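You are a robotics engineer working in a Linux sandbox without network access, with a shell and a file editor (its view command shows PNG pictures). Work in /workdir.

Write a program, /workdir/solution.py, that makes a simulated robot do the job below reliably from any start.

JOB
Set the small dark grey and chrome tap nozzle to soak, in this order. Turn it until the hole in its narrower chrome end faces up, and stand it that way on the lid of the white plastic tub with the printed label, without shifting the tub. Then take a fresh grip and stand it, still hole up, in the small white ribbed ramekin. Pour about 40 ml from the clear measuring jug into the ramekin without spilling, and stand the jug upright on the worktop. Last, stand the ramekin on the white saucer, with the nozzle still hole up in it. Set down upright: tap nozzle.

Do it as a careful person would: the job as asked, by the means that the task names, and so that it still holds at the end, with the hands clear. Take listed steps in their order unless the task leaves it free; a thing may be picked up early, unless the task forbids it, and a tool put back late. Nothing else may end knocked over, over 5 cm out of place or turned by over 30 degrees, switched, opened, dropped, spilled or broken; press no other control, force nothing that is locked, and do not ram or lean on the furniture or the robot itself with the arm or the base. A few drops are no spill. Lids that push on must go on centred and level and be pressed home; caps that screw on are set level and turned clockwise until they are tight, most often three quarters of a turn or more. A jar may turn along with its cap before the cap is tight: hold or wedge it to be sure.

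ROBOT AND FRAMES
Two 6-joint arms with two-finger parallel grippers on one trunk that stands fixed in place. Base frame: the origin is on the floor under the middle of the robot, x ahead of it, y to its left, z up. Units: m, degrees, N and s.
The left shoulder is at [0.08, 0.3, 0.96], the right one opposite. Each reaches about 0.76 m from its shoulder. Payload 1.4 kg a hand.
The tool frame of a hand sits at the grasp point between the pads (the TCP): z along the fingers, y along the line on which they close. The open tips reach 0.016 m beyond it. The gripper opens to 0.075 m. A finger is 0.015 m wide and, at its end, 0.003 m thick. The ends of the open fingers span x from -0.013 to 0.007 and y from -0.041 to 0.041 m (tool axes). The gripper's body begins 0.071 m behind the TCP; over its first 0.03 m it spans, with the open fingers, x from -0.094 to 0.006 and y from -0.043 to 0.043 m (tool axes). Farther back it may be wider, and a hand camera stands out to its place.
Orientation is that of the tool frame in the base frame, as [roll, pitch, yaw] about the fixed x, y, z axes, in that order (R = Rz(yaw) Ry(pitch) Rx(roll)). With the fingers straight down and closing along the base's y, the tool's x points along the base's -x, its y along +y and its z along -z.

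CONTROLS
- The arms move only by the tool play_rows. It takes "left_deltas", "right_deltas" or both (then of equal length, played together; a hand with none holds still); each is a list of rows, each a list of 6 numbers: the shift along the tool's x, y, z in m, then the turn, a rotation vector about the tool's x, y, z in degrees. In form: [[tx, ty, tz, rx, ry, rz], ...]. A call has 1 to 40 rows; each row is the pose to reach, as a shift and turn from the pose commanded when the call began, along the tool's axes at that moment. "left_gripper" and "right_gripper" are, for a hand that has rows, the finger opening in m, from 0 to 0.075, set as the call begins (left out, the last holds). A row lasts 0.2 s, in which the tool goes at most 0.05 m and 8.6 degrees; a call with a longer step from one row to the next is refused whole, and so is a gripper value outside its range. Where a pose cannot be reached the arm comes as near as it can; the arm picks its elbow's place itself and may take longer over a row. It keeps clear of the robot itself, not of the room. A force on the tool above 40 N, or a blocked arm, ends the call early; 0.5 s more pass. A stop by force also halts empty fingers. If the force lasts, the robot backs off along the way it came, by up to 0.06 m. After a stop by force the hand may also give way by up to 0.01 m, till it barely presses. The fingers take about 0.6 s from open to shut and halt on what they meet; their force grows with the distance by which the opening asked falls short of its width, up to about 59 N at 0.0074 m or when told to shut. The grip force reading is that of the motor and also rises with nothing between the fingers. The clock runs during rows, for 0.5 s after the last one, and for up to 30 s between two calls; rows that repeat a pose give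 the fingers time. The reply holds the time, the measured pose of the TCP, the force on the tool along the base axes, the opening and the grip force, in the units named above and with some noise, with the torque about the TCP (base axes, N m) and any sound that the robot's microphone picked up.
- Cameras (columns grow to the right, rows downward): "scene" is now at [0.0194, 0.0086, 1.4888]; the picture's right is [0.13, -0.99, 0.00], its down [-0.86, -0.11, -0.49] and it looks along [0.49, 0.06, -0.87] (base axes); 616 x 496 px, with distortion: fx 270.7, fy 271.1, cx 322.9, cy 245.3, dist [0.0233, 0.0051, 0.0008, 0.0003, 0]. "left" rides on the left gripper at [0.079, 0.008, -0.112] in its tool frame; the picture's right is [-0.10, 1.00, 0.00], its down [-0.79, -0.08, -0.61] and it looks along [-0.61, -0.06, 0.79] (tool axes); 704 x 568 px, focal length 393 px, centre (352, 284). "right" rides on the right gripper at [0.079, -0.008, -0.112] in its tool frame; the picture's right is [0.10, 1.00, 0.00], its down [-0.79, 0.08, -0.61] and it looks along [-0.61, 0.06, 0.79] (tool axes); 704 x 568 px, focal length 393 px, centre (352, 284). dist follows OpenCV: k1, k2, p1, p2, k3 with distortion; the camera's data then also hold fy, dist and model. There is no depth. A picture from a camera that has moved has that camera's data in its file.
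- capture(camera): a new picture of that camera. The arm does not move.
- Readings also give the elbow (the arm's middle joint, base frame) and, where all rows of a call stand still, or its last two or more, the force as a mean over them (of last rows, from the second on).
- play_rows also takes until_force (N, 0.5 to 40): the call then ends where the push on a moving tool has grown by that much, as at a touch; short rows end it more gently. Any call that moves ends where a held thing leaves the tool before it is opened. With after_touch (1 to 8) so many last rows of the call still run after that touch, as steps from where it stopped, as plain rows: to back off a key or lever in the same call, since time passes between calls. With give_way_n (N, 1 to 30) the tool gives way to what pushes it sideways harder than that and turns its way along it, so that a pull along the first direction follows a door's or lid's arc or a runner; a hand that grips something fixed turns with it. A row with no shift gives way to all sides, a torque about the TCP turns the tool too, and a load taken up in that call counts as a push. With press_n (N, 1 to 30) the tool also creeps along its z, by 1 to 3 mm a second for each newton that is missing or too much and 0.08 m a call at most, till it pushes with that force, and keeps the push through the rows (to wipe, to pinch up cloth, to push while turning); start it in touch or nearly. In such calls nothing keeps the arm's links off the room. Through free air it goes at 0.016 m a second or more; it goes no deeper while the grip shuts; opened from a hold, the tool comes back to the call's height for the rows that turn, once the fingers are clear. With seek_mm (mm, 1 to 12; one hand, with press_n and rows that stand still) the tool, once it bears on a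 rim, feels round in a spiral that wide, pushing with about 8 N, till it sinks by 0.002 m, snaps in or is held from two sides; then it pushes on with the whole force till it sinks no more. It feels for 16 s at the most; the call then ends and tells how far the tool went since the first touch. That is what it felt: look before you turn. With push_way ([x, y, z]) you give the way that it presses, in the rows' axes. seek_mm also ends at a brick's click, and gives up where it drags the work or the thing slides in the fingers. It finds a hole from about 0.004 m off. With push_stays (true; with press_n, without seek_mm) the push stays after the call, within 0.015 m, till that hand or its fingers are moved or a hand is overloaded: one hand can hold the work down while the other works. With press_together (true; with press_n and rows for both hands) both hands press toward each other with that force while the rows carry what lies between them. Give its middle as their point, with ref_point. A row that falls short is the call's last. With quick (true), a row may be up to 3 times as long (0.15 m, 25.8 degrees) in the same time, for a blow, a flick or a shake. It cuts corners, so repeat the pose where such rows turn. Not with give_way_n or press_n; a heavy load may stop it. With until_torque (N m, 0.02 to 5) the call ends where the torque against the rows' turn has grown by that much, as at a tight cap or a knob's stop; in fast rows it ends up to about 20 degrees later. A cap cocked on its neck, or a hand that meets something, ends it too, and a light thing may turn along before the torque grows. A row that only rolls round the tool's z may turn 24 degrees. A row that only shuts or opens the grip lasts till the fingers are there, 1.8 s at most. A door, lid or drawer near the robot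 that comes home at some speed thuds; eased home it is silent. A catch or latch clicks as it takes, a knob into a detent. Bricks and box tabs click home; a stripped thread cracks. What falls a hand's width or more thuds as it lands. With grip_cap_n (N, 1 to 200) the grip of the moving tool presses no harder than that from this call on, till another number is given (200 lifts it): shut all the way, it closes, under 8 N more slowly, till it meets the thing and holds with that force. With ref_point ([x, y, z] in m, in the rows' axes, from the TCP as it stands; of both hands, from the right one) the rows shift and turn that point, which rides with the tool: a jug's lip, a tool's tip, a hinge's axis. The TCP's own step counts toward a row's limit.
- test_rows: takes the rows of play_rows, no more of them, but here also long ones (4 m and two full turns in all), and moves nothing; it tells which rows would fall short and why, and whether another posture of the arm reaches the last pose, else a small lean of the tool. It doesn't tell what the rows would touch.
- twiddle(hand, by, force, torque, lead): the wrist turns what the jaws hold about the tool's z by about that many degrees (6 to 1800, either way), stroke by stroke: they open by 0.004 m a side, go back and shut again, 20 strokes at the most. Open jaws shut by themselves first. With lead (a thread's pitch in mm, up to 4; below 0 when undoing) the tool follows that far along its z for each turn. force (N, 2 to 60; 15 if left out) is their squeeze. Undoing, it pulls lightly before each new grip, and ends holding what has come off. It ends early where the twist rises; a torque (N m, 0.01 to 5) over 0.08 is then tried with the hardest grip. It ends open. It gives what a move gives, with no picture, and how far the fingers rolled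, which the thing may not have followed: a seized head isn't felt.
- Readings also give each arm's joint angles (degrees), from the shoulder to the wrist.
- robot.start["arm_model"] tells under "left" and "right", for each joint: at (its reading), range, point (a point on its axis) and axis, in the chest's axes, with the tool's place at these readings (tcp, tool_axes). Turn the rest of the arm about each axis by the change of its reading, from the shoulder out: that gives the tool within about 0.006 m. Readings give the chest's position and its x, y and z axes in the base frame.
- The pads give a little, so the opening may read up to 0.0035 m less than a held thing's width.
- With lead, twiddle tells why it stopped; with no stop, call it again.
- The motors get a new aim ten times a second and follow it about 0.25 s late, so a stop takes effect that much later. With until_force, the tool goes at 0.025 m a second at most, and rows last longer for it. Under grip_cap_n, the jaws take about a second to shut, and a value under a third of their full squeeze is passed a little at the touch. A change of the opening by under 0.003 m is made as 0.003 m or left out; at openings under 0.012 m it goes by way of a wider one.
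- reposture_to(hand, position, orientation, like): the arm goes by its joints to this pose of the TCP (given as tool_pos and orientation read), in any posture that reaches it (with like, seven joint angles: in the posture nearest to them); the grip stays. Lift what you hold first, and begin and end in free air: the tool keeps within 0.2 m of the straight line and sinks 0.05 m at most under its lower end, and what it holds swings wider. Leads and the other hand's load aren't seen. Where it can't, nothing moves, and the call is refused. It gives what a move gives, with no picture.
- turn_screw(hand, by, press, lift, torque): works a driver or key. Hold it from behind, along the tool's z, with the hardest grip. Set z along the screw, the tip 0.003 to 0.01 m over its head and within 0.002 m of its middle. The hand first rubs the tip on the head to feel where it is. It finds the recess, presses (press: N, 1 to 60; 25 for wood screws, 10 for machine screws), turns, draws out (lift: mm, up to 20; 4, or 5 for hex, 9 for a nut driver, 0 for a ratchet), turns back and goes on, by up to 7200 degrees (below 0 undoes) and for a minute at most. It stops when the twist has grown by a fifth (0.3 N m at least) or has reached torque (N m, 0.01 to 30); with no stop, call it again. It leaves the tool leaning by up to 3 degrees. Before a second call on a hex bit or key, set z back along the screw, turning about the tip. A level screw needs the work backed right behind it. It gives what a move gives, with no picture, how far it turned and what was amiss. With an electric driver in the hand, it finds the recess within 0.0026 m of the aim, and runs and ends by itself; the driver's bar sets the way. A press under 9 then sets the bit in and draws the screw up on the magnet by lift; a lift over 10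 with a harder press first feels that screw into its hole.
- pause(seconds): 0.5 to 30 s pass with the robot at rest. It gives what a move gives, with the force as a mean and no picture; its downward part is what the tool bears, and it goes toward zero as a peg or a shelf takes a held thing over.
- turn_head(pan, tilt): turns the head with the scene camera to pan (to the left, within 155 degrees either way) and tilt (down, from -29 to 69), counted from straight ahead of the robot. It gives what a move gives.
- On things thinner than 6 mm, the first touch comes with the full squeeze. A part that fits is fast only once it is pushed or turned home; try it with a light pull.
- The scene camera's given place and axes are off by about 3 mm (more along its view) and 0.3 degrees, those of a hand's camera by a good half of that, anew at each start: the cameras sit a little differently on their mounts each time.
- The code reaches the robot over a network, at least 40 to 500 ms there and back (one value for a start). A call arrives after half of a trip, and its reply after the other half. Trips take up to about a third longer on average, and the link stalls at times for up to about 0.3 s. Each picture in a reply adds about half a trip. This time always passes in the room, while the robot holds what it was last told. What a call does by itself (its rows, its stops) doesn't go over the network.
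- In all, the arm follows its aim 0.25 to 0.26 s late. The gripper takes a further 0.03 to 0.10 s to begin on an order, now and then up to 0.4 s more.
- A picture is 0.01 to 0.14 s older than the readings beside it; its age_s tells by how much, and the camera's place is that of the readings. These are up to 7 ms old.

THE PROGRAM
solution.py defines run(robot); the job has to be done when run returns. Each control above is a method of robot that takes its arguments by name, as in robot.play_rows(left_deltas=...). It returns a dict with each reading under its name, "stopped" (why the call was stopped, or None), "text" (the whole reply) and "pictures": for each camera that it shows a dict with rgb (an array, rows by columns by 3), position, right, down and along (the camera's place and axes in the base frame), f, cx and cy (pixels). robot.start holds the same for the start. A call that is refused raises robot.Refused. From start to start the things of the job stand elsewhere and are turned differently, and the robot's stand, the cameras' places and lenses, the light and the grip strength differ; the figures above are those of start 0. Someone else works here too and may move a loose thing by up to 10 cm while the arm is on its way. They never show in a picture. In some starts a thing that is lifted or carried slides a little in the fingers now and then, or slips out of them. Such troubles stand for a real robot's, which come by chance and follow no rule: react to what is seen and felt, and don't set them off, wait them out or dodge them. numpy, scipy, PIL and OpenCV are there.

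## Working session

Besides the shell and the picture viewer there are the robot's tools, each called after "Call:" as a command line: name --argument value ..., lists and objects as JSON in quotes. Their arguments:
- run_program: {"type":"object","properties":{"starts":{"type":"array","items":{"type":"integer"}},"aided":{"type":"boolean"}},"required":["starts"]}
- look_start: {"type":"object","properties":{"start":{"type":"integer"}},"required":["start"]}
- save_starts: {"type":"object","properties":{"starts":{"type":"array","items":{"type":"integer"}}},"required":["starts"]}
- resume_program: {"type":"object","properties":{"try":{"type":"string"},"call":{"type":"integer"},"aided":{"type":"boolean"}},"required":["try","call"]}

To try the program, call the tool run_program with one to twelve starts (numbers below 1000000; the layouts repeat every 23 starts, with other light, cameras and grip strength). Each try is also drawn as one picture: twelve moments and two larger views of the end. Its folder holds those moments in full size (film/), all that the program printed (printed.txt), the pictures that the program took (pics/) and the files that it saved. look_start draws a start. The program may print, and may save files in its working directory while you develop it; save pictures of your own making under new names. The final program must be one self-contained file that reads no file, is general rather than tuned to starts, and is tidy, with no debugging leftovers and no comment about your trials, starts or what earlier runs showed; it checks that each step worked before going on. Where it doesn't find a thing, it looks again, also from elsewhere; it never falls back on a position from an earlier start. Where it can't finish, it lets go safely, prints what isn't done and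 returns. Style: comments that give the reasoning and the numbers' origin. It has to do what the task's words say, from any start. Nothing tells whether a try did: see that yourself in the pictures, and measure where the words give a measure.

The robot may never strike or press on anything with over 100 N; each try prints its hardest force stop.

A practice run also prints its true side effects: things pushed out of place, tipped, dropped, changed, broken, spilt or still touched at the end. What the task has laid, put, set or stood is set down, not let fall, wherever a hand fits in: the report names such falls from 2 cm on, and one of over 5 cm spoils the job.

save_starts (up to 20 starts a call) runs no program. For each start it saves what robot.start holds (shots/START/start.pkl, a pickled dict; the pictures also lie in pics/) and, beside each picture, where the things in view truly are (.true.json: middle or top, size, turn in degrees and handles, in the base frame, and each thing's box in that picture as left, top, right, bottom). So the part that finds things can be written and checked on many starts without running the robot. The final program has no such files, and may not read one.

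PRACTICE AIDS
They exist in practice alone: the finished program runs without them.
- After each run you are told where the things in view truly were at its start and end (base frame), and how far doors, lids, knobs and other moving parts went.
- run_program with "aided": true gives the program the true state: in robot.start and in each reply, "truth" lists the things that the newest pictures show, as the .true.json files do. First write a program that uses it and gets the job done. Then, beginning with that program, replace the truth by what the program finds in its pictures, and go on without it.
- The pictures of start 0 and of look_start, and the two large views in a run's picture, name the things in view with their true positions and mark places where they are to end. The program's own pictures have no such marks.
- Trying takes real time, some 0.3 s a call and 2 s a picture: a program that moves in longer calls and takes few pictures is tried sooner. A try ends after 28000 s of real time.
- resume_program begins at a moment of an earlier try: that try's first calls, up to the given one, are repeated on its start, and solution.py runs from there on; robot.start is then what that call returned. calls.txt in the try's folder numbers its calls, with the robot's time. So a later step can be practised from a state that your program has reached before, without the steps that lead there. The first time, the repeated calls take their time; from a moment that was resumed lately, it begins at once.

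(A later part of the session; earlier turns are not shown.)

```bash
cd /workdir && cat src/p1_geom.py src/p2_view.py src/p3_shapes.py
```

```text
from collections import namedtuple
from copy import copy

import cv2
import numpy as np
from numpy.lib.stride_tricks import sliding_window_view
from scipy.ndimage import gaussian_filter1d, maximum_filter1d, minimum_filter
from scipy.spatial.transform import Rotation

# ---------------------------------------------------------------- geometry
# Lengths are in m and angles in radians, in the base frame unless said otherwise.
# A pose is a 4 x 4 matrix, and most helpers take whole stacks of them.

DEG = np.pi / 180
X, Y, Z = np.eye(3)


def unit(v):
    return v / np.maximum(np.linalg.norm(v, axis=-1, keepdims=True), 1e-12)


def level(azimuth):
    """The level unit vector with that azimuth."""
    return np.stack([np.cos(azimuth), np.sin(azimuth), np.zeros_like(azimuth)], -1)


def azimuth_of(v):
    return np.arctan2(v[..., 1], v[..., 0])


def wrap(angle):
    return (angle + np.pi) % (2 * np.pi) - np.pi


def angle_between(a, b):
    return np.arccos(np.clip((unit(a) * unit(b)).sum(-1), -1, 1))


def shift(v):
    v = np.asarray(v, float)
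    pose = np.zeros(v.shape[:-1] + (4, 4)) + np.eye(4)
    pose[..., :3, 3] = v
    return pose


def turn(rotvec, about=None):
    """The turn by a rotation vector, about the origin or about a given point."""
    rotvec = np.asarray(rotvec, float)
    pose = shift(0 * rotvec)
    matrices = Rotation.from_rotvec(rotvec.reshape(-1, 3)).as_matrix()
    pose[..., :3, :3] = matrices.reshape(rotvec.shape + (3,))
    return pose if about is None else shift(about) @ pose @ shift(-np.asarray(about))


def spin(axis, angle, about=None):
    return turn(np.asarray(angle, float)[..., None] * axis, about)


def rotvec_of(pose):
    rotvec = Rotation.from_matrix(pose[..., :3, :3].reshape(-1, 3, 3)).as_rotvec()
    return rotvec.reshape(pose.shape[:-2] + (3,))


def origin(pose):
    return pose[..., :3, 3]


def inverse(pose):
    back = shift(0 * origin(pose))
    back[..., :3, :3] = np.swapaxes(pose[..., :3, :3], -1, -2)
    return back @ shift(-origin(pose))


def carry(pose, points):
    """Points (n x 3) given in the frame of the pose, as seen from outside it."""
    return np.asarray(points) @ np.swapaxes(pose[..., :3, :3], -1, -2) + pose[..., None, :3, 3]


def nudge(pose, six):
    """The pose shifted by six[:3] and turned about its own origin by six[3:]."""
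    return shift(six[..., :3]) @ turn(six[..., 3:], origin(pose)) @ pose


def difference(pose, other):
    """The six numbers that nudge `other` onto `pose`."""
    return np.concatenate([origin(pose) - origin(other), rotvec_of(pose @ inverse(other))], -1)


def blend(start, end, count):
    """Poses along the straight way from start to end, both included; the way is the last stack axis."""
    six = difference(end, start)[..., None, :] * np.linspace(0, 1, count)[:, None]
    return nudge(start[..., None, :, :], six)


def raised_by(height, pose):
    return shift(np.asarray(height, float)[..., None] * Z) @ pose


def drawn_back(distance, tool):
    return tool @ shift(-np.asarray(distance, float)[..., None] * Z)


def grid(*axes):
    """All combinations of the given values, one flat array for each."""
    return [a.ravel() for a in np.meshgrid(*axes, indexing="ij")]


def pointing(azimuth, pitch, roll=0.0):
    """The tool's orientation: pitch 0 is straight down; at roll 0 the camera is on the low side."""
    return spin(Z, azimuth) @ spin(Y, np.pi - np.asarray(pitch)) @ spin(Z, roll)


# ---------------------------------------------------------------- kinematics
# Sizes as robot.start["arm_model"] gives them with the arm stretched out ahead.
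# The left arm is the mirror image of the right one, so a sign tells them apart.

SIDE = {"left": 1.0, "right": -1.0}
JOINTS = [0, 1, 3, 4, 5, 6]  # the third of the seven readings is a dummy
LOWEST = np.array([-148, -88, 2, -88, 2, -118]) * DEG
HIGHEST = np.array([173, 118, 175, 88, 178, 118]) * DEG
SHOULDER_OFFSET, UPPER_ARM, WRIST_LINK = 0.02, 0.264, 0.074
FOREARM = np.array([0.245, 0.0, 0.06])
WRIST_TO_TCP = np.array([0.044, 0.0, 0.1663])  # tool axes


def arm_base(hand):
    return np.array([0.06, 0.3 * SIDE[hand], 0.96])


def forward(hand, q):
    """The tool's pose, and the places of the elbow and the two wrist joints."""
    sign = -SIDE[hand]
    q = np.moveaxis(q, -1, 0)
    elbow = (shift(arm_base(hand)) @ spin(Z, sign * q[0]) @ shift(SHOULDER_OFFSET * X)
             @ spin(Y, q[1]) @ shift(UPPER_ARM * Z))
    forearm_end = elbow @ spin(Y, q[2] - np.pi / 2) @ shift(FOREARM)
    wrist = forearm_end @ spin(Y, q[3]) @ shift(WRIST_LINK * X)
    tool = (wrist @ spin(Z, sign * (np.pi / 2 - q[4])) @ spin(X, sign * q[5])
            @ spin(Y, np.pi / 2) @ shift(WRIST_TO_TCP))
    return tool, np.stack([origin(elbow), origin(forearm_end), origin(wrist)], -2)


def backward(hand, tool):
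    """Joint angles with the elbow up, and how much farther the arm could stretch (below 0: too far)."""
    sign = -SIDE[hand]
    wrist = origin(tool @ shift(-WRIST_TO_TCP)) - arm_base(hand)
    heading = azimuth_of(wrist)
    local = spin(Z, -heading) @ tool
    fingers = local[..., :3, 2]
    pitch = np.arctan2(-fingers[..., 2], fingers[..., 0])
    pitch = np.where(pitch < -np.pi / 2, pitch + 2 * np.pi, pitch)
    yaw = np.arcsin(np.clip(fingers[..., 1], -1, 1))
    rest = spin(Z, -yaw) @ spin(Y, -pitch) @ local
    roll = np.arctan2(rest[..., 2, 1], rest[..., 1, 1])
    ahead = np.hypot(wrist[..., 0], wrist[..., 1]) - SHOULDER_OFFSET - WRIST_LINK * np.cos(pitch)
    above = wrist[..., 2] + WRIST_LINK * np.sin(pitch)
    span, forearm = np.hypot(ahead, above), np.linalg.norm(FOREARM)
    cosine = (span ** 2 - UPPER_ARM ** 2 - forearm ** 2) / (2 * UPPER_ARM * forearm)
    bend = np.arccos(np.clip(cosine, -1, 1))
    shoulder = (np.arctan2(ahead, above)
                - np.arctan2(forearm * np.sin(bend), UPPER_ARM + forearm * np.cos(bend)))
    elbow = bend + np.arctan2(FOREARM[2], FOREARM[0])
    q = [sign * heading, shoulder, elbow, pitch - shoulder - elbow + np.pi / 2,
         np.pi / 2 - sign * yaw, sign * roll]
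    return np.stack(q, -1), UPPER_ARM + forearm - span


# ---------------------------------------------------------------- pictures
# Everything is measured in one way: a model's outline is drawn into the picture, the nearest
# edges are sought across it, and the model's numbers are moved until the two agree.

def sample(image, uv):
    """The image's values at pixel places, interpolated."""
    flat = np.clip(uv, -9, 9999).astype(np.float32).reshape(-1, 2)
    rows = -(-len(flat) // 1024)  # remap takes at most 32767 places a row
    table = np.resize(flat, (max(rows, 1), 1024, 2))
    values = cv2.remap(image, table, None, cv2.INTER_LINEAR, borderMode=cv2.BORDER_CONSTANT)
    return values.reshape((-1,) + image.shape[2:])[:len(flat)].reshape(uv.shape[:-1] + image.shape[2:])


def blur(image, sigma):
    return cv2.GaussianBlur(image, (0, 0), sigma)


def circle(radius, height, count=120):
    return radius * level(np.arange(count) * 2 * np.pi / count) + height * Z


def solid(rings):
    """Points on a body of revolution that is given as (radius, height) pairs."""
    return np.vstack([circle(*ring) for ring in rings])


def across(tangents):
    return unit(np.stack([tangents[:, 1], -tangents[:, 0]], -1))


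class View:
    """One picture. `given` is the camera's pose as told, `pose` the best estimate of it."""

    def __init__(self, camera, picture):
        self.camera = camera
        self.rgb = picture["rgb"].astype(np.float32)
        self.grey = blur(self.rgb.mean(2), 0.7)
        self.given = shift(picture["position"])
        axes = np.array([picture["right"], picture["down"], picture["along"]]).T
        self.given[:3, :3] = Rotation.from_matrix(axes).as_matrix()
        self.pose = self.given
        self.focal = np.array([picture["f"], picture.get("fy", picture["f"])])
        self.middle = np.array([picture["cx"], picture["cy"]]) - 0.5  # pixel centres are whole numbers
        self.distortion = picture.get("dist", np.zeros(5))
        self.free = np.zeros(self.grey.shape, np.uint8)  # 1 where nothing of the robot is in the way
        self.free[4:-4, 4:-4] = 1

    def project(self, points, pose=None):
        local = carry(inverse(self.pose if pose is None else pose), points)
        x, y = np.moveaxis(np.clip(local[..., :2] / np.maximum(local[..., 2:], 1e-3), -3, 3), -1, 0)
        k1, k2, p1, p2, k3 = self.distortion
        r2 = x * x + y * y
        radial = 1 + r2 * (k1 + r2 * (k2 + r2 * k3))
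        bent = [x * radial + 2 * p1 * x * y + p2 * (r2 + 2 * x * x),
                y * radial + 2 * p2 * x * y + p1 * (r2 + 2 * y * y)]
        return np.stack(bent, -1) * self.focal + self.middle

    def in_front(self, points):
        return bool((carry(inverse(self.pose), points)[:, 2] > 0.015).all())

    def cover(self, points, margin=0, pose=None):
        """A mask of the picture's part that a convex body covers, widened by a margin in pixels."""
        mask = np.zeros_like(self.free)
        pose = self.pose if pose is None else pose
        points = points[carry(inverse(pose), points)[:, 2] > 0.005]
        if len(points) > 2:
            hull = cv2.convexHull(np.round(self.project(points, pose)).astype(np.int32))
            cv2.fillConvexPoly(mask, hull, 1)
            if margin:
                cv2.polylines(mask, [hull], True, int(margin > 0), 2 * abs(margin))
        return mask

    def outline(self, points, pose, camera=None):
        """Evenly spaced points on a convex body's silhouette, in its own frame, with outward normals."""
        uv = self.project(carry(pose, points), camera)
        corners = cv2.convexHull(uv.astype(np.float32), returnPoints=False)[:, 0]
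        corners = np.append(corners, corners[0])
        sides = np.diff(uv[corners], axis=0)
        walked = np.append(0, np.cumsum(np.linalg.norm(sides, axis=1) + 1e-9))
        stops = np.linspace(0, walked[-1], int(np.clip(walked[-1] / 4, 32, 200)), endpoint=False)
        side = np.searchsorted(walked, stops, "right") - 1
        part = ((stops - walked[side]) / np.diff(walked)[side])[:, None]
        return points[corners[side]] * (1 - part) + points[corners[side + 1]] * part, across(sides[side])

    def edges(self, uv, normals, reach, kind):
        """Offset and strength of the best edge across each point, the nearer ones preferred.

        kind: "light" or "dark" for a body lighter or darker than its ground, "either", or "line"
        for a thin light line. Strength is in grey levels.
        """
        steps = np.arange(-reach - 3, reach + 3.1, 0.5)
        along = np.stack([-normals[:, 1], normals[:, 0]], -1)[:, None]
        places = uv[:, None] + normals[:, None] * steps[:, None]
        cut = sum(sample(self.grey, places + side * along) for side in (-1.2, 0, 1.2)) / 3
        if kind == "line":
            response = cut[:, 6:-6] - (cut[:, :-12] + cut[:, 12:]) / 2 - np.abs(cut[:, :-12] - cut[:, 12:]) / 4
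        else:
            fall = cut[:, 4:-8] - cut[:, 8:-4]
            response = {"light": fall, "dark": -fall, "either": np.abs(fall)}[kind]
        steps = steps[6:-6]
        response = response * (sample(self.free, places[:, 6:-6]) > 0)
        best = np.clip((response * np.exp(-0.5 * (steps / reach) ** 2)).argmax(1), 1, len(steps) - 2)
        before, peak, after = (response[np.arange(len(uv)), best + k] for k in (-1, 0, 1))
        fine = np.clip((before - after) / np.minimum(2 * (before - 2 * peak + after), -1e-6), -1, 1)
        return steps[best] + 0.5 * fine, peak


class Trace:
    """Outline points of one thing in one view; pixels(x) tells where they fall for the numbers x."""

    def __init__(self, name, view, pixels, normals, kind, contrast=10.0, within=1.3):
        self.name, self.view, self.pixels, self.normals = name, view, pixels, normals
        self.kind, self.contrast, self.within = kind, contrast, within

    def share(self, x, least):
        """The share of the points that lie on edges, counting at least so many points."""
        if not len(self.normals):
            return 0.0
        offset, strength = self.view.edges(self.pixels(x), self.normals, 3, self.kind)
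        return np.sum((np.abs(offset) < self.within) & (strength > self.contrast)) / max(len(offset), least)


def fit(traces, start, covariance, reaches, mean=None):
    """Fit numbers x, with a Gaussian prior, so that the outlines traces(x) lie on edges.

    The search narrows through `reaches` (pixels). Returns x, its covariance, and for each traced
    thing how many points were in view and how many of them ended on an edge.
    """
    x = np.array(start, float)
    mean = x.copy() if mean is None else mean
    prior = np.linalg.inv(covariance)
    information, support = prior, {}
    for reach in reaches:
        parts = [t for t in traces(x) if len(t.normals)]
        if not parts:
            return x, np.linalg.inv(information), {}
        found = [t.view.edges(t.pixels(x), t.normals, reach, t.kind) for t in parts]
        strong = np.concatenate([strength > t.contrast for t, (_, strength) in zip(parts, found)])

        def depths(numbers):
            return np.concatenate([(t.pixels(numbers) * t.normals).sum(1) for t in parts])

        here = depths(x)
        goal = here + np.concatenate([offset for offset, _ in found])
        slope = np.array([(depths(x + 1e-5 * e) - here) / 1e-5 for e in np.eye(len(x))]).T
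        step = np.zeros(len(x))
        scale = max(reach / 4, 0.7)
        for _ in range(5):
            # Cauchy weights shed wrong edges. Neighbouring points err alike, so each counts as
            # no better than 1.5 px, though it is found to a fifth of a pixel.
            miss = here + slope @ step - goal
            weight = strong / (1 + (miss / scale) ** 2) / max(scale, 1.5) ** 2
            information = slope.T @ (slope * weight[:, None]) + prior
            step -= np.linalg.solve(information, slope.T @ (weight * miss) + prior @ (x + step - mean))
        within = np.concatenate([np.full(len(t.normals), t.within) for t in parts])
        hits = strong & (np.abs(depths(x + step) - goal) < within)
        x = x + step
        names = np.concatenate([[t.name] * len(t.normals) for t in parts])
        support = {t.name: (int((names == t.name).sum()), int(hits[names == t.name].sum())) for t in parts}
    return x, np.linalg.inv(information), support


def share(support, name, least=20):
    """The share of a thing's outline that lay on edges; 0 if too little of it was in view."""
    points, hits = support.get(name, (0, 0))
    return hits / max(points, least)


# ---------------------------------------------------------------- shapes
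# Sizes were measured by fitting outlines to close pictures of the things and of the hand.

WORKTOP = 0.85

# The white things, as (radius, height) rings of their silhouettes; the last ring is the top edge.
RINGS = {
    "bowl": [(0.0349, 0.0), (0.0603, 0.0318), (0.0949, 0.083), (0.0945, 0.0845)],
    "tub": [(0.0411, 0.0007), (0.0473, 0.0797), (0.0479, 0.0924), (0.0468, 0.0941)],
    "ramekin": [(0.0429, 0.0009), (0.0452, 0.0438), (0.0449, 0.0453)],
    "saucer": [(0.0752, 0.0183), (0.0747, 0.0195)],
}
BODIES = {name: solid(rings) for name, rings in RINGS.items()}

# The jug's frame has x toward the handle. Its rim is a circle that bulges out into the spout.
JUG_HEIGHT, JUG_RADIUS, JUG_FOOT, SPOUT, SPOUT_WIDTH = 0.144, 0.0584, 0.049, 0.0118, 17.3 * DEG
AROUND = np.arange(-180, 180, 3) * DEG
JUG_RIM = (level(AROUND + np.pi) * (JUG_RADIUS + SPOUT * np.exp(-(AROUND / SPOUT_WIDTH) ** 2))[:, None]
           + JUG_HEIGHT * Z)
LIP = np.array([-JUG_RADIUS - SPOUT, 0.0, JUG_HEIGHT])
HANDLE = np.array([(0.07, 0, 0.134), (0.085, 0, 0.132)] + [(0.094, 0, z) for z in np.arange(0.04, 0.125, 0.016)])

# The nozzle's frame has z from the middle of the grey spray face to the hole. Its convex parts are
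# the grey band, the chrome cone and neck, and the thread.
NOZZLE_PARTS = [solid(rings) for rings in (
    [(0.0183, 0.0), (0.0198, 0.0015), (0.0198, 0.016), (0.0192, 0.0165)],
    [(0.0185, 0.0165), (0.0185, 0.021), (0.0128, 0.036)],
    [(0.0128, 0.036), (0.0128, 0.043)],
    [(0.0145, 0.0425), (0.016, 0.0435), (0.016, 0.056), (0.015, 0.057)])]
NOZZLE_LENGTH = 0.057
LOOPS = {"hole": (circle(0.0099, NOZZLE_LENGTH, 40), "dark"), "rim": (circle(0.0452, 0.0445, 60), "light")}
LYING = shift(0.0187 * Z) @ spin(Y, 95.5 * DEG) @ shift(-0.029 * Z)  # resting on its band and its thread
RAMEKIN_INSIDE = 0.038
SEATS = {"bowl": 0.007, "tub": 0.095, "ramekin": 0.008, "saucer": 0.006}  # how high each bears a thing

BODIES["nozzle"] = np.vstack(NOZZLE_PARTS)
BODIES["jug"] = np.vstack([JUG_RIM, circle(JUG_FOOT, 0.0)])

# A finger's corners in the tool frame, y counted outward from its pad: the outer edge from the
# tip to the shoulder, the inner edge from the tip to the root, and the tip's other corner.
FINGER = np.array([(0.0061, 0.0025, 0.0159), (0.0082, 0.0061, -0.0138), (0.0079, 0.0201, -0.0468),
                   (-0.005, 0.0, 0.0163), (-0.0263, 0.0003, -0.0098), (-0.0535, 0.0025, -0.0395),
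                   (0.0052, 0.0, 0.016)])
FINGER_ROOT = np.array([(0.008, 0.0, -0.071), (0.008, 0.024, -0.071),
                        (-0.07, 0.0, -0.071), (-0.07, 0.024, -0.071)])
PALM = np.stack(grid([-0.094, 0.004], [-0.046, 0.046], [-0.1, -0.064]), -1)
OPEN = 0.075


def finger(gap, side, corners=FINGER):
    return (corners + gap / 2 * Y) * [1, side, 1]


def hand_parts(gap):
    """The convex parts of a hand that its camera sees."""
    return [PALM] + [finger(gap, side, np.vstack([FINGER, FINGER_ROOT])) for side in (-1, 1)]


# ---- for keeping clear: things are what lies under a profile, the robot and its load are balls

def distance_table(profile):
    """Signed distance from a round thing, by millimetres of height (rows) and of radius (columns)."""
    inside = np.zeros((400, 400), np.uint8)
    corners = [(0, 0)] + profile + [(profile[-1][0], 0)]
    cv2.fillPoly(inside, [np.round(np.array(corners) * 1000).astype(np.int32)], 1)
    outward, inward = (cv2.distanceTransform(m, cv2.DIST_L2, cv2.DIST_MASK_PRECISE) for m in (1 - inside, inside))
    return (outward - inward) / 1000


PROFILES = {
    "bowl": [(0, 0.007), (0.029, 0.007), (0.056, 0.033), (0.091, 0.085), (0.095, 0.085)],
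    "tub": [(0, 0.095), (0.048, 0.095)],
    "ramekin": [(0, 0.008), (0.036, 0.008), (0.04, 0.046), (0.045, 0.046)],
    "saucer": [(0, 0.006), (0.04, 0.007), (0.075, 0.02)],
    "jug": [(0, 0.04), (0.05, 0.04), (0.057, 0.145), (0.06, 0.145)],
    "handle": [(0, 0.14), (0.013, 0.14)],
    "nozzle": [(0, NOZZLE_LENGTH), (0.017, NOZZLE_LENGTH), (0.017, 0.025), (0.02, 0.02)],
}
DISTANCES = {name: distance_table(profile) for name, profile in PROFILES.items()}


def balls(centres, radius):
    centres = np.reshape(centres, (-1, 3))
    return np.column_stack([centres, np.full(len(centres), radius)])


def hand_balls(gap):
    """A hand as balls (x, y, z, radius) in the tool frame: fingers, palm, motor, camera and its stalk."""
    z = np.linspace(0.016, -0.064, 11)
    thickness = np.interp(-z, [-0.016, 0.014, 0.047, 0.064], [0.003, 0.007, 0.02, 0.022])
    back = np.linspace(-0.006, -0.094, 11)  # the hollow back of a finger counts as filled
    front = np.full(len(z), 0.007)
    sections = [(front, 0 * z), (front, thickness), (back, 0 * z), (back, thickness), ((back + front) / 2, thickness)]
    skin = np.vstack([np.column_stack([x, y, z]) for x, y in sections])
    return np.vstack([balls([finger(gap, side, skin) for side in (-1, 1)], 0.0),
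                      balls(np.stack(grid([-0.078, -0.044, -0.01], [-0.028, 0, 0.028], [-0.087]), -1), 0.018),
                      balls([(-0.044, 0, -0.125)], 0.034), balls([(-0.083, 0, -0.113)], 0.018),
                      balls([(0.086, -0.008, -0.118), (0.086, 0.008, -0.118)], 0.018),
                      balls([(x, 0, -0.121) for x in (0.0, 0.02, 0.04, 0.06)], 0.008)])


def arm_balls(joints):
    """The forearm and the wrist as balls, from the places of their joints."""
    elbow, forearm_end, wrist = np.moveaxis(joints, -2, 0)
    centres = [elbow + part * (forearm_end - elbow) for part in (0, 0.25, 0.5, 0.75, 1)] + [wrist]
    return np.stack(centres, -2), np.full(6, 0.042)


LOADS = {
    "nozzle": np.vstack([balls(circle(0.017, 0.003, 8), 0.003), balls([(0, 0, 0.042)], 0.016)]),
    "ramekin": balls([circle(0.04, z, 16) for z in (0.005, 0.04)], 0.005),
    "jug": np.vstack([balls([circle(np.interp(z, [0, JUG_HEIGHT], [JUG_FOOT, JUG_RADIUS]) - 0.003, z, 16)
                             for z in np.linspace(0.003, JUG_HEIGHT - 0.003, 6)], 0.003),
                      balls(LIP, 0.001), balls(HANDLE, 0.01)]),
}
# Weight (N) and height of the middle of weight, as reckoned from how far each makes an arm sag.
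WEIGHTS = {"nozzle": (0.5, 0.025), "ramekin": (2.0, 0.02), "jug": (3.0, 0.045)}
```

```bash
cd /workdir && cat src/p4_world.py src/p4b_find.py
```

```text
# ---------------------------------------------------------------- where everything is
# The readings of an arm are off by degrees, but in an orderly way: each joint has an offset, the
# arm's foot and its camera sit a little askew. One Kalman filter holds these errors together with
# the places of the things, so that every picture of a white thing also tells where the hand is.

JOINT_SPREAD = np.array([1.0, 1.0, 1.0, 3.0, 1.5, 2.5]) * DEG
JOINT_PLAY = 0.12 * DEG  # how much an offset changes from one posture to the next
SEEN, FOUND = 0.6, 0.75  # the share of an outline that must lie on edges, at a known place and at a new one


def six(length, angle):
    return np.repeat([length, angle], 3)


def loop_normals(uv):
    return across(np.roll(uv, -1, 0) - np.roll(uv, 1, 0))


def outline_of(name, view, pose, camera=None):
    """What to seek of a thing: points in its own frame, their normals, the kind of edge and its least contrast."""
    if name == "jug":  # clear plastic shows little but its rim, as a thin light line
        return JUG_RIM, loop_normals(view.project(carry(pose, JUG_RIM), camera)), "line", 5.0
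    if name in LOOPS:
        loop, kind = LOOPS[name]
        return loop, -loop_normals(view.project(carry(pose, loop), camera)), kind, 8.0
    if name in RINGS:
        points, normals = view.outline(BODIES[name], pose, camera)
        real = (np.abs(points[:, 2] - 0.06) > 0.019) | (name != "tub")  # the hull bridges the lid's overhang
        return points[real], normals[real], "light", 10.0
    if name == "band":  # the side of it that faces the camera, as it shows against a dark ground
        eye = origin(inverse(pose) @ (view.pose if camera is None else camera))
        arc = level(azimuth_of(eye) + np.linspace(-1, 1, 18) * (np.pi / 2 - 0.02 / np.linalg.norm(eye)))
        rises = np.linspace(0.002, 0.0155, 6)[:, None] * Z
        loop = np.vstack([0.019 * arc[1:-1], 0.0205 * arc[-1] + rises,
                          0.0205 * arc[-2:0:-1] + 0.0165 * Z, 0.0205 * arc[0] + rises[::-1]])
        return loop, -loop_normals(view.project(carry(pose, loop), camera)), "light", 6.0
    # The nozzle's cone mirrors its ground, so it counts only where the band is hidden.
    parts = NOZZLE_PARTS[1:] if name == "chrome" else NOZZLE_PARTS[::3]
    whole = sum(view.cover(carry(pose, part[::3]), 0, camera) for part in NOZZLE_PARTS)
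    points, normals = map(np.vstack, zip(*(view.outline(part, pose, camera) for part in parts)))
    outer = sample(whole, view.project(carry(pose, points), camera) + 2 * normals) == 0
    return points[outer], normals[outer], "either", 8.0


class World:
    def __init__(self, mounts):
        self.mounts = mounts  # each hand camera's nominal pose in its tool frame
        spreads = {"scene": six(0.005, 0.4 * DEG)}
        for hand in SIDE:
            spreads[hand, "joints"] = JOINT_SPREAD
            spreads[hand, "foot"] = six(0.008, 0.5 * DEG)
            spreads[hand, "camera"] = six(0.002, 0.2 * DEG)
        for name in BODIES:
            spreads[name] = np.array([0.1, 0.1, 1.0])  # x, y and the turn about the upright
        ends = np.cumsum([len(s) for s in spreads.values()])
        self.slot = {key: np.arange(end - len(s), end) for (key, s), end in zip(spreads.items(), ends)}
        self.x = np.zeros(ends[-1])
        self.covariance = np.diag(np.concatenate(list(spreads.values())) ** 2)
        self.floor = {}  # the height on which each thing stands; held and unfound things have none
        self.host = None  # the white thing that bears the nozzle, if any
        self.lying = True  # whether the nozzle lies on its side
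        self.water = 0.0  # ml in the ramekin

    # ---- what the state means

    def foot(self, hand, x):
        return nudge(shift(arm_base(hand)), x[self.slot[hand, "foot"]]) @ shift(-arm_base(hand))

    def arm(self, hand, q, x=None):
        """The true pose of the tool, and the true places of the joints, at the readings q."""
        x = self.x if x is None else x
        tool, joints = forward(hand, q + x[self.slot[hand, "joints"]])
        return self.foot(hand, x) @ tool, carry(self.foot(hand, x), joints)

    def readings_for(self, hand, tool):
        q, slack = backward(hand, inverse(self.foot(hand, self.x)) @ tool)
        return q - self.x[self.slot[hand, "joints"]], slack

    def mount(self, hand, x=None):
        return nudge(self.mounts[hand], (self.x if x is None else x)[self.slot[hand, "camera"]])

    def camera(self, view, x):
        if view.camera == "scene":
            return nudge(view.given, x[self.slot["scene"]])
        return self.arm(view.camera, view.q, x)[0] @ self.mount(view.camera, x)

    def standing(self, name, place):
        """A thing's pose at a place (x, y and its turn)."""
        place = np.asarray(place)
        pose = shift(place * [1, 1, 0] + self.floor.get(name, WORKTOP) * Z) @ spin(Z, place[..., 2])
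        if name != "nozzle" or not self.lying:
            return pose
        if self.host:  # in a dish its band and its thread, 4 cm apart, may ride up the slope
            ends = carry(pose, [-0.02 * X, 0.02 * X])[..., :2] - self.where(self.host)[:2]
            reach = np.linalg.norm(ends, axis=-1) + 0.006  # a round end meets a slope before its middle does
            band, thread = np.moveaxis(np.interp(reach, *zip(*PROFILES[self.host])) - SEATS[self.host], -1, 0)
            pose = raised_by((band + thread) / 2, pose) @ spin(Y, np.arctan2(band - thread, 0.04))
        return pose @ LYING

    def pose(self, name):
        return self.standing(name, self.x[self.slot[name]])

    def features(self, name):
        """The outlines that a thing is known by."""
        if name == "nozzle" and self.host == "ramekin" and not self.lying:
            return ["hole", "chrome"]  # the ramekin's wall hides the band, and drops of water may hide the hole
        if name == "nozzle" and self.host is None and self.lying:
            return ["band"]  # the chrome is lost against the dark worktop
        if name == "ramekin" and self.floor.get(name, WORKTOP) > WORKTOP:
            return ["rim"]  # white on the white saucer, only this stands out
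        return [name]

    def where(self, name):
        return origin(self.pose(name))

    def put(self, name, place, floor=WORKTOP):
        """Start a thing's place anew, as good to about 2 cm."""
        slot = self.slot[name]
        if name == self.host:  # the nozzle rides along
            self.x[self.slot["nozzle"][:2]] += place[:2] - self.x[slot[:2]]
            self.floor["nozzle"] = floor + SEATS[name]
        self.x[slot[:len(place)]] = place
        self.covariance[slot] = self.covariance[:, slot] = 0
        self.covariance[slot, slot] = np.array([0.02, 0.02, 0.3]) ** 2
        self.floor[name] = floor

    def leave(self, name, pose, floor):
        """A thing has left the hand in this pose."""
        if name == "nozzle":
            self.lying = pose[2, 2] < 0.7
            pose = pose @ inverse(LYING) if self.lying else pose
        self.put(name, [*pose[:2, 3], azimuth_of(pose[:3, 0])], floor)

    def supposing(self, name, floor, **facts):
        """A copy in which a thing stands at the given height, for trying places out."""
        other = copy(self)
        vars(other).update(facts, floor={**self.floor, name: floor})
        return other

    def loosen(self, key, spread):
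        self.covariance[self.slot[key], self.slot[key]] += spread ** 2

    # ---- keeping clear

    def room(self, centres, radii, ignore=()):
        """The least distance of balls (the last stack axis) from the worktop and the things on it."""
        obstacles = [(name, self.where(name)) for name in self.floor if name not in ignore]
        if "jug" in dict(obstacles):
            obstacles += [("handle", p) for p in carry(self.pose("jug"), [-0.058 * X, 0.07 * X, 0.088 * X])]
        distance = centres[..., 2] - WORKTOP + ("worktop" in ignore)
        for name, foot in obstacles:
            offset = centres - foot
            row, column = (np.clip(np.round(v * 1000), 0, 399).astype(int)
                           for v in (offset[..., 2], np.hypot(offset[..., 0], offset[..., 1])))
            distance = np.minimum(distance, DISTANCES[name][row, column])
        return (distance - radii).min(-1)

    def ease(self, hand, tool):
        """How far poses stay within the arm's limits, in radians; a centimetre of reach counts as 10 degrees."""
        q, slack = self.readings_for(hand, tool)
        return np.minimum(np.minimum(q - LOWEST, HIGHEST - q).min(-1), slack * 1000 * DEG)

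    # ---- learning from pictures

    def expect(self, measure):
        """What the numbers measure(x) should be, how they depend on the state, and how sure that is."""
        mean = measure(self.x)
        slope = np.array([(measure(self.x + 1e-5 * e) - mean) / 1e-5 for e in np.eye(len(self.x))]).T
        return mean, slope, slope @ self.covariance @ slope.T + 1e-8 * np.eye(len(mean))

    def absorb(self, expected, fitted, certainty):
        mean, slope, spread = expected
        gain = self.covariance @ slope.T @ np.linalg.inv(spread)
        self.x = self.x + gain @ (fitted - mean)
        self.covariance = self.covariance - gain @ (spread - certainty) @ gain.T

    def see_fingers(self, view, gap):
        """Learn how a camera sits on its hand, from the open fingers before a plain ground."""
        hand = view.camera
        edges = []
        for side in (-1, 1):
            corners = finger(gap, side)
            for a, b, outward, count in ((0, 1, 1, 8), (1, 2, 1, 8), (3, 4, -1, 8), (4, 5, -1, 6), (6, 0, 1, 2)):
                edges.append((corners[a] + np.linspace(0.2, 0.8, count)[:, None] * (corners[b] - corners[a]),
                              outward * side))
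        points = np.vstack([line for line, _ in edges])
        normals = np.vstack([across(np.gradient(view.project(line, self.mounts[hand]), axis=0)) * sign
                             for line, sign in edges])
        trace = Trace("fingers", view, lambda z: view.project(points, nudge(self.mounts[hand], z)), normals, "dark")
        expected = self.expect(lambda x: x[self.slot[hand, "camera"]])
        z, certainty, support = fit(lambda z: [trace], expected[0], expected[2], (20, 14, 9, 5, 3, 3))
        if share(support, "fingers") > SEEN:
            self.absorb(expected, z, certainty)
        return share(support, "fingers")

    def traces(self, view, names, z):
        """The outlines of things for z = (the camera's nudge, then the place of each thing)."""
        camera = nudge(view.pose, z[:6])
        poses = {name: self.pose(name) for name in self.floor}
        poses.update({name: self.standing(name, z[6 + 3 * k:9 + 3 * k]) for k, name in enumerate(names)})
        covers = {name: view.cover(carry(pose, BODIES[name][::4]), 4, camera) for name, pose in poses.items()}
        far = {name: np.linalg.norm(origin(pose) - origin(camera)) for name, pose in poses.items()}
        result = []
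        for k, name, feature in ((k, name, f) for k, name in enumerate(names) for f in self.features(name)):
            points, normals, kind, contrast = outline_of(feature, view, poses[name], camera)
            placed = carry(poses[name], points)
            uv = view.project(placed, camera)
            clear = sample(view.free, uv) > 0
            for other, cover in covers.items():
                if name == "nozzle" and other == self.host:  # what is below the host's rim shows only through it
                    top = carry(poses[other], circle(*RINGS[other][-1]))
                    clear &= (placed[:, 2] > top[0, 2]) | (sample(view.cover(top, -3, camera), uv) > 0)
                elif other == name or (feature, other) == ("rim", "saucer"):
                    continue
                elif far[other] < far[name] or name in RINGS and other != "jug":
                    clear &= sample(cover, uv) == 0  # hidden, or white before a light ground

            def pixels(z, k=k, name=name, points=points[clear]):
                return view.project(carry(self.standing(name, z[6 + 3 * k:9 + 3 * k]), points), nudge(view.pose, z[:6]))

            # The shapes are good to 0.8 mm, but the ramekin may stand 3 degrees aslant in the saucer's well.
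            within = max(1.3, (0.002 if feature == "rim" else 0.0008) * view.focal[0] / far[name])
            result.append(Trace(name, view, pixels, normals[clear], kind, contrast, within))
        return result

    def in_view(self, view, name):
        top = carry(self.pose(name), BODIES[name][-120::5] if name != "jug" else JUG_RIM[::5])
        sight = origin(view.pose) - top.mean(0)
        # A flat view shows a rim as a mere line, which will do only for a solid thing close by.
        telling = unit(sight)[2] > 0.3 or name == "nozzle" or name != "jug" and np.linalg.norm(sight) < 0.2
        return telling and view.in_front(top) and sample(view.free, view.project(top)).sum() >= 5

    def aim(self, view, names):
        """A first guess at a hand camera's nudge: the turn about the wrist that suits the edges best."""
        z = np.concatenate([np.zeros(6)] + [self.x[self.slot[name]] for name in names])
        smooth = blur(np.log(view.grey + 20), 3)
        slopes = np.dstack([np.gradient(smooth, axis=1), np.gradient(smooth, axis=0)])
        slopes *= cv2.erode(view.free, np.ones((9, 9), np.uint8))[..., None]
        outlines = [view.outline(BODIES[name], self.pose(name)) for name in names]
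        points = np.vstack([carry(self.pose(name), p[::3]) for name, (p, _) in zip(names, outlines)])
        normals = np.vstack([n[::3] for _, n in outlines])
        steps = np.arange(-8, 8.1, 1.0) * DEG
        turns = np.stack(grid(steps, steps, steps), -1)
        poses = turn(turns, origin(self.arm(view.camera, view.q)[0] @ shift(-WRIST_TO_TCP))) @ view.pose
        score = np.clip(-(sample(slopes, view.project(points, poses)) * normals).sum(-1), -0.06, 0.06).sum(-1)
        score *= np.exp(-0.5 * (turns ** 2).sum(1) / (12 * DEG) ** 2)
        return difference(poses[score.argmax()], view.pose)

    def match(self, view, names, nudged, slack, reaches):
        """Fit the camera and the named things, each allowed to lie off its place by a further `slack`."""
        def measure(x):
            return np.concatenate([difference(self.camera(view, x), view.pose)] + [x[self.slot[n]] for n in names])

        mean, _, spread = expected = self.expect(measure)
        spread = spread + np.diag([0] * 6 + [slack ** 2] * 3 * len(names))
        start = np.append(nudged, mean[6:])
        z, certainty, support = fit(lambda z: self.traces(view, names, z), start, spread, reaches, mean)
        return expected, z, certainty, support

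    def see(self, view, also=None):
        """Learn from the white things in a picture, and from one more.

        Returns, for each of them that enough is in view of, whether it is where it should be.
        """
        if view.camera != "scene":
            self.loosen((view.camera, "joints"), JOINT_PLAY)
        view.pose = self.camera(view, self.x)
        names = [name for name in self.floor if (name in RINGS or name == also) and self.in_view(view, name)]
        if not names:
            return {}
        spread = self.expect(lambda x: difference(self.camera(view, x), view.pose))[2]
        unsure = np.trace(spread[3:, 3:]) > (1.5 * DEG) ** 2
        nudged = self.aim(view, [name for name in names if name in RINGS] or names) if unsure else np.zeros(6)

        # First let each thing go where its edges are, so that one that was moved can't mislead.
        (mean, _, _), z, certainty, support = self.match(view, names, nudged, 0 if unsure else 0.01, (20, 12, 7, 4, 3))
        seen = []
        for k, name in enumerate(names):
            place = slice(6 + 3 * k, 8 + 3 * k)
            moved = np.linalg.norm(z[place] - mean[place]) > 0.004 + 2 * np.sqrt(np.trace(certainty[place, place]))
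            if share(support, name, 50 if moved else 20) > (FOUND if moved else SEEN):
                seen.append(name)
                if moved:
                    self.put(name, z[6 + 3 * k:9 + 3 * k], self.floor[name])
        if seen:
            expected, z, certainty, closer = self.match(view, seen, z[:6], 0.0, (12, 6, 3, 3))
            seen = [name for name in seen if share(closer, name) > SEEN]
        if seen:
            self.absorb(expected, z, certainty)
            view.pose = self.camera(view, self.x)
        return {name: name in seen for name in support if name in seen or support[name][0] >= 30}


# ---------------------------------------------------------------- finding things
# An outline is swept over many places for a rough score; the best few are then fitted properly.

def places_about(middle, half, step):
    """A level grid of places; `half` is its half width, or a pair of them."""
    x, y = grid(*(np.arange(-h, h + step / 2, step) for h in np.broadcast_to(half, 2)))
    return middle + np.column_stack([x, y, 0 * x])


def pixel_size(view, point):
    return np.linalg.norm(point - origin(view.pose)) / view.focal[0]


def slopes(view, sigma):
    """Steps in brightness as a field of gradients, scaled so that a doubling gives about 0.3."""
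    smooth = blur(np.log(view.grey + 20), sigma) * sigma
    return np.dstack([np.gradient(smooth, axis=1), np.gradient(smooth, axis=0)]) * view.free[..., None]


def ridges(view, sigma):
    """Thin light lines as a field that gives their strength when dotted with squares(normal)."""
    down, right = np.gradient(blur(np.log(view.grey + 20), sigma))
    field = -sigma ** 2 * np.dstack([np.gradient(right, axis=1), np.gradient(right, axis=0), np.gradient(down, axis=0)])
    return field * (view.free / (1 + (sigma * np.hypot(down, right) / 0.06) ** 2))[..., None]  # a step is no line


def squares(normals):
    x, y = np.moveaxis(normals, -1, 0)
    return np.stack([x * x, 2 * x * y, y * y], -1)


def sweep(view, field, points, weights, poses, cap, shape=np.positive):
    """The mean response of an outline in each pose; the cap keeps a few strong edges from winning."""
    responses = ((sample(field, view.project(carry(chunk, points))) * weights).sum(-1)
                 for chunk in np.array_split(poses, len(poses) // 10000 + 1))
    return np.concatenate([np.clip(shape(response) / cap, -1, 1).mean(-1) for response in responses])


def peaks(places, score, count, apart):
    score, found = score.copy(), []
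    for _ in range(count):
        found.append(places[score.argmax()])
        score[np.linalg.norm(places - found[-1], axis=1) < apart] = -np.inf
    return found


def find_white(world, view, name, middle, half):
    """Seek a white thing about a point, and at that point's height. Returns its place, or None."""
    step = 0.004
    places = places_about(middle, half, step)
    for other in set(world.floor) & set(RINGS) - {name}:
        if world.floor[other] == middle[2]:  # it can't stand inside another
            apart = RINGS[name][0][0] + RINGS[other][0][0] - 0.01
            places = places[np.linalg.norm(places - world.where(other), axis=1) > apart]
    world = world.supposing(name, middle[2])
    top = circle(*RINGS[name][-1], 32)
    field = slopes(view, max(1.2, 0.7 * step / pixel_size(view, middle)))
    score = sweep(view, field, top, loop_normals(view.project(top + middle)), shift(places), 0.2)
    best = FOUND, None
    for place in peaks(places, score, 6, 0.02):
        if not view.in_front(top + place):
            continue
        start = np.append(np.zeros(6), place)
        spread = np.diag(np.append(six(0.002, 0.1 * DEG), [0.01] * 3) ** 2)
        z, _, support = fit(lambda z: world.traces(view, [name], z), start, spread, (8, 5, 3, 3))
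        if share(support, name, 26) > best[0]:
            best = share(support, name, 26), z[6:8]
    return best[1]


def glints(world, view):
    """How much of each pixel's surroundings is as full of small edges as chrome is."""
    busy = (np.linalg.norm(slopes(view, 1.0), axis=-1) > 0.06).astype(np.float32)
    for name in set(world.floor) - {"nozzle"}:
        busy *= 1 - view.cover(carry(world.pose(name), BODIES[name][::4]), 3)
    return blur(busy, 3)


def find_nozzle(world, view, host, middle, half, lying):
    """Seek the nozzle about a point of what bears it. Returns its best place, with the share of it that fits."""
    step = 0.002
    places = places_about(middle, half, step) * [1, 1, 0]
    if host:
        places = places[np.linalg.norm((places - middle)[:, :2], axis=1) <= half]
    field = slopes(view, max(1.0, 0.6 * step / pixel_size(view, middle)))
    world = world.supposing("nozzle", middle[2], host=host, lying=lying)
    features, busy = world.features("nozzle"), glints(world, view)

    def shine(poses):  # the band alone could be any light patch, and it looks the same end for end
        chrome = np.linspace(0.026, 0.05, 5)[:, None] * Z
        return sample(busy, view.project(carry(poses, chrome))).mean(-1) if "band" in features else 1.0

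    turns = np.arange(-180, 180, 10) * DEG if lying else np.zeros(1)
    scores = []
    for angle in turns:
        pose = world.standing("nozzle", np.append(middle[:2], angle))
        poses = world.standing("nozzle", places + angle * Z)
        scores.append(np.minimum(shine(poses), 0.4))
        for feature in features:
            points, normals, kind, _ = outline_of(feature, view, pose)
            every = slice(None, None, len(points) // 40 + 1)
            shape = {"either": np.abs, "light": np.negative, "dark": np.positive}[kind]
            scores[-1] = scores[-1] + sweep(view, field, points[every], normals[every], poses, 0.1, shape)
    # A turn counts as the way that it moves the nozzle's ends.
    trials = np.vstack([np.column_stack([places[:, :2], np.tile(0.02 * level(a)[:2], (len(places), 1))]) for a in turns])
    best, white = (0.0, None), np.percentile(view.grey[view.free > 0], 95)
    for trial in peaks(trials, np.concatenate(scores), 6, 0.008):
        start = np.concatenate([np.zeros(6), trial[:2], [azimuth_of(trial[2:])]])
        spread = np.diag(np.append(six(0.0005, 0.05 * DEG), [0.004, 0.004, 0.15]) ** 2)
        z, _, support = fit(lambda z: world.traces(view, ["nozzle"], z), start, spread, (6, 4, 3, 3))
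        pose = world.standing("nozzle", z[6:])
        fits = max(trace.share(z, 36) for trace in world.traces(view, ["nozzle"], z)) * min(shine(pose) / 0.4, 1)
        # The lines of an empty white vessel may fit as well, but the nozzle is under half as bright.
        part = NOZZLE_PARTS[-1] if "hole" in features else BODIES["nozzle"]
        inside = view.grey[view.cover(carry(pose, part[::4])) & view.free > 0]
        if DEBUG > 1: print('    ', origin(pose @ shift(.029 * Z)), round(z[8] / DEG), round(fits, 2), support, 'shine', np.round(shine(pose), 2), np.mean(inside < 0.7 * white).round(2))
        if fits > best[0] and np.mean(inside < 0.7 * white) > 0.5:
            best = fits, z[6:]
    return best


# For each load: the point that it swings about, how far (in m and radians) it lies off by the mere
# give of the pads, and the steps in which larger slides and swings are sought.
PLAY = {"nozzle": (0.047 * Z, six(0.002, 1.2 * DEG), six(0.004, 7 * DEG)),
        "ramekin": (None, six(0.002, 3 * DEG), six(0.004, 5 * DEG)),
        "jug": (None, six(0.002, 1.2 * DEG), six(0.005, 4 * DEG))}


def fit_hold(view, tool, name, hold, enough=FOUND):
    """How a load really sits in the tool frame, by a picture; as `hold` says if that shows nothing better.

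    The load can only slide and swing in the pads' plane. That is tried if not enough of it fits about where it was.
    """
    view = copy(view)
    view.free = view.with_loads
    pivot, give, steps = PLAY[name]
    pivot = shift(np.zeros(3) if pivot is None else carry(hold, [pivot])[0])

    def moved(z):
        return nudge(pivot, z) @ inverse(pivot) @ hold

    def trace(feature, z):
        points, normals, kind, contrast = outline_of(feature, view, tool @ moved(z))
        clear = sample(view.free, view.project(carry(tool @ moved(z), points))) > 0
        return Trace(name, view, lambda z: view.project(carry(tool @ moved(z), points[clear])), normals[clear],
                     "either" if kind == "light" else kind, contrast, 1.5 if name == "jug" else 2.0)

    def traces(z):
        hole = name == "nozzle" and origin(inverse(tool @ moved(z)) @ view.pose)[2] > NOZZLE_LENGTH + 0.04
        return [trace(feature, z) for feature in [name] + ["hole"] * bool(hole)]

    def fitted(counts):
        z, _, support = fit(traces, counts * steps, np.diag(give ** 2), (14, 9, 6, 4, 3)[name != "ramekin":])
        return share(support, name, 50) - 0.03 * np.linalg.norm(counts), z  # among equals the nearest wins

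    fits, z = fitted(np.zeros(6))
    if DEBUG and enough > .5: print('  hold', name, z[:3] * 1e3, z[3:] / DEG, round(fits, 2))
    if fits < enough:
        tries = np.stack(grid(range(-3, 4), [0], range(-3, 4), [0], range(-2, 3), [0]), -1)
        fits, z = max(map(fitted, tries), key=lambda result: result[0])
        if DEBUG: print('  hold wide', z[:3] * 1e3, z[3:] / DEG, round(fits, 2))
    return moved(z * (fits > 0.55))


DEBUG = True


def find_jug(world, view, middle, half):
    """Seek the jug by its rim. Returns its best place, the share of the rim that fits, and that of the spout."""
    step = 0.0025
    places = places_about(middle, half, step)
    field = ridges(view, max(0.9, 0.6 * step / pixel_size(view, middle + JUG_HEIGHT * Z)))
    for name in set(world.floor) & set(RINGS):  # white rims would outshine it
        field *= 1 - view.cover(carry(world.pose(name), BODIES[name][::4]), 3)[..., None]
        places = places[np.linalg.norm((places - world.where(name))[:, :2], axis=1) > JUG_FOOT + RINGS[name][0][0]]
    ring = circle(JUG_RADIUS, JUG_HEIGHT, 48)
    score = sweep(view, field, ring, squares(loop_normals(view.project(ring + middle))), shift(places), 0.02)

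    def lines(poses, points):
        uv = view.project(carry(poses, points))
        normals = across(np.gradient(uv, axis=1).reshape(-1, 2)).reshape(uv.shape)
        return np.clip((sample(field, uv) * squares(normals)).sum(-1), -0.03, 0.03).mean(-1)

    turns = np.arange(-180, 180, 4) * DEG
    spout = JUG_RIM[np.abs(AROUND) < 1.3 * SPOUT_WIDTH]
    spread = np.diag(np.append(six(0.0005, 0.05 * DEG), [0.004, 0.004, 0.1]) ** 2)
    best = None, 0.0, 0.0
    for place in peaks(places, score, 6, 0.015):
        # The spout is where the line bulges out, and where it is missing from the circle.
        poses = shift(place) @ spin(Z, turns)
        votes = lines(poses, spout) - lines(poses, unit(spout * [1, 1, 0]) * JUG_RADIUS + JUG_HEIGHT * Z)
        for heading in peaks(level(turns), votes, 2, 0.5):
            start = np.concatenate([np.zeros(6), place[:2], [azimuth_of(heading)]])
            z, _, support = fit(lambda z: world.traces(view, ["jug"], z), start, spread, (5, 3, 3))
            if share(support, "jug", 80) > best[1]:
                pose = world.standing("jug", z[6:])
                uv = view.project(carry(pose, spout))
                offset, strength = view.edges(uv, across(np.gradient(uv, axis=0)), 3, "line")
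                best = z[6:], share(support, "jug", 80), np.mean((np.abs(offset) < 1.5) & (strength > 5))
    return best
```

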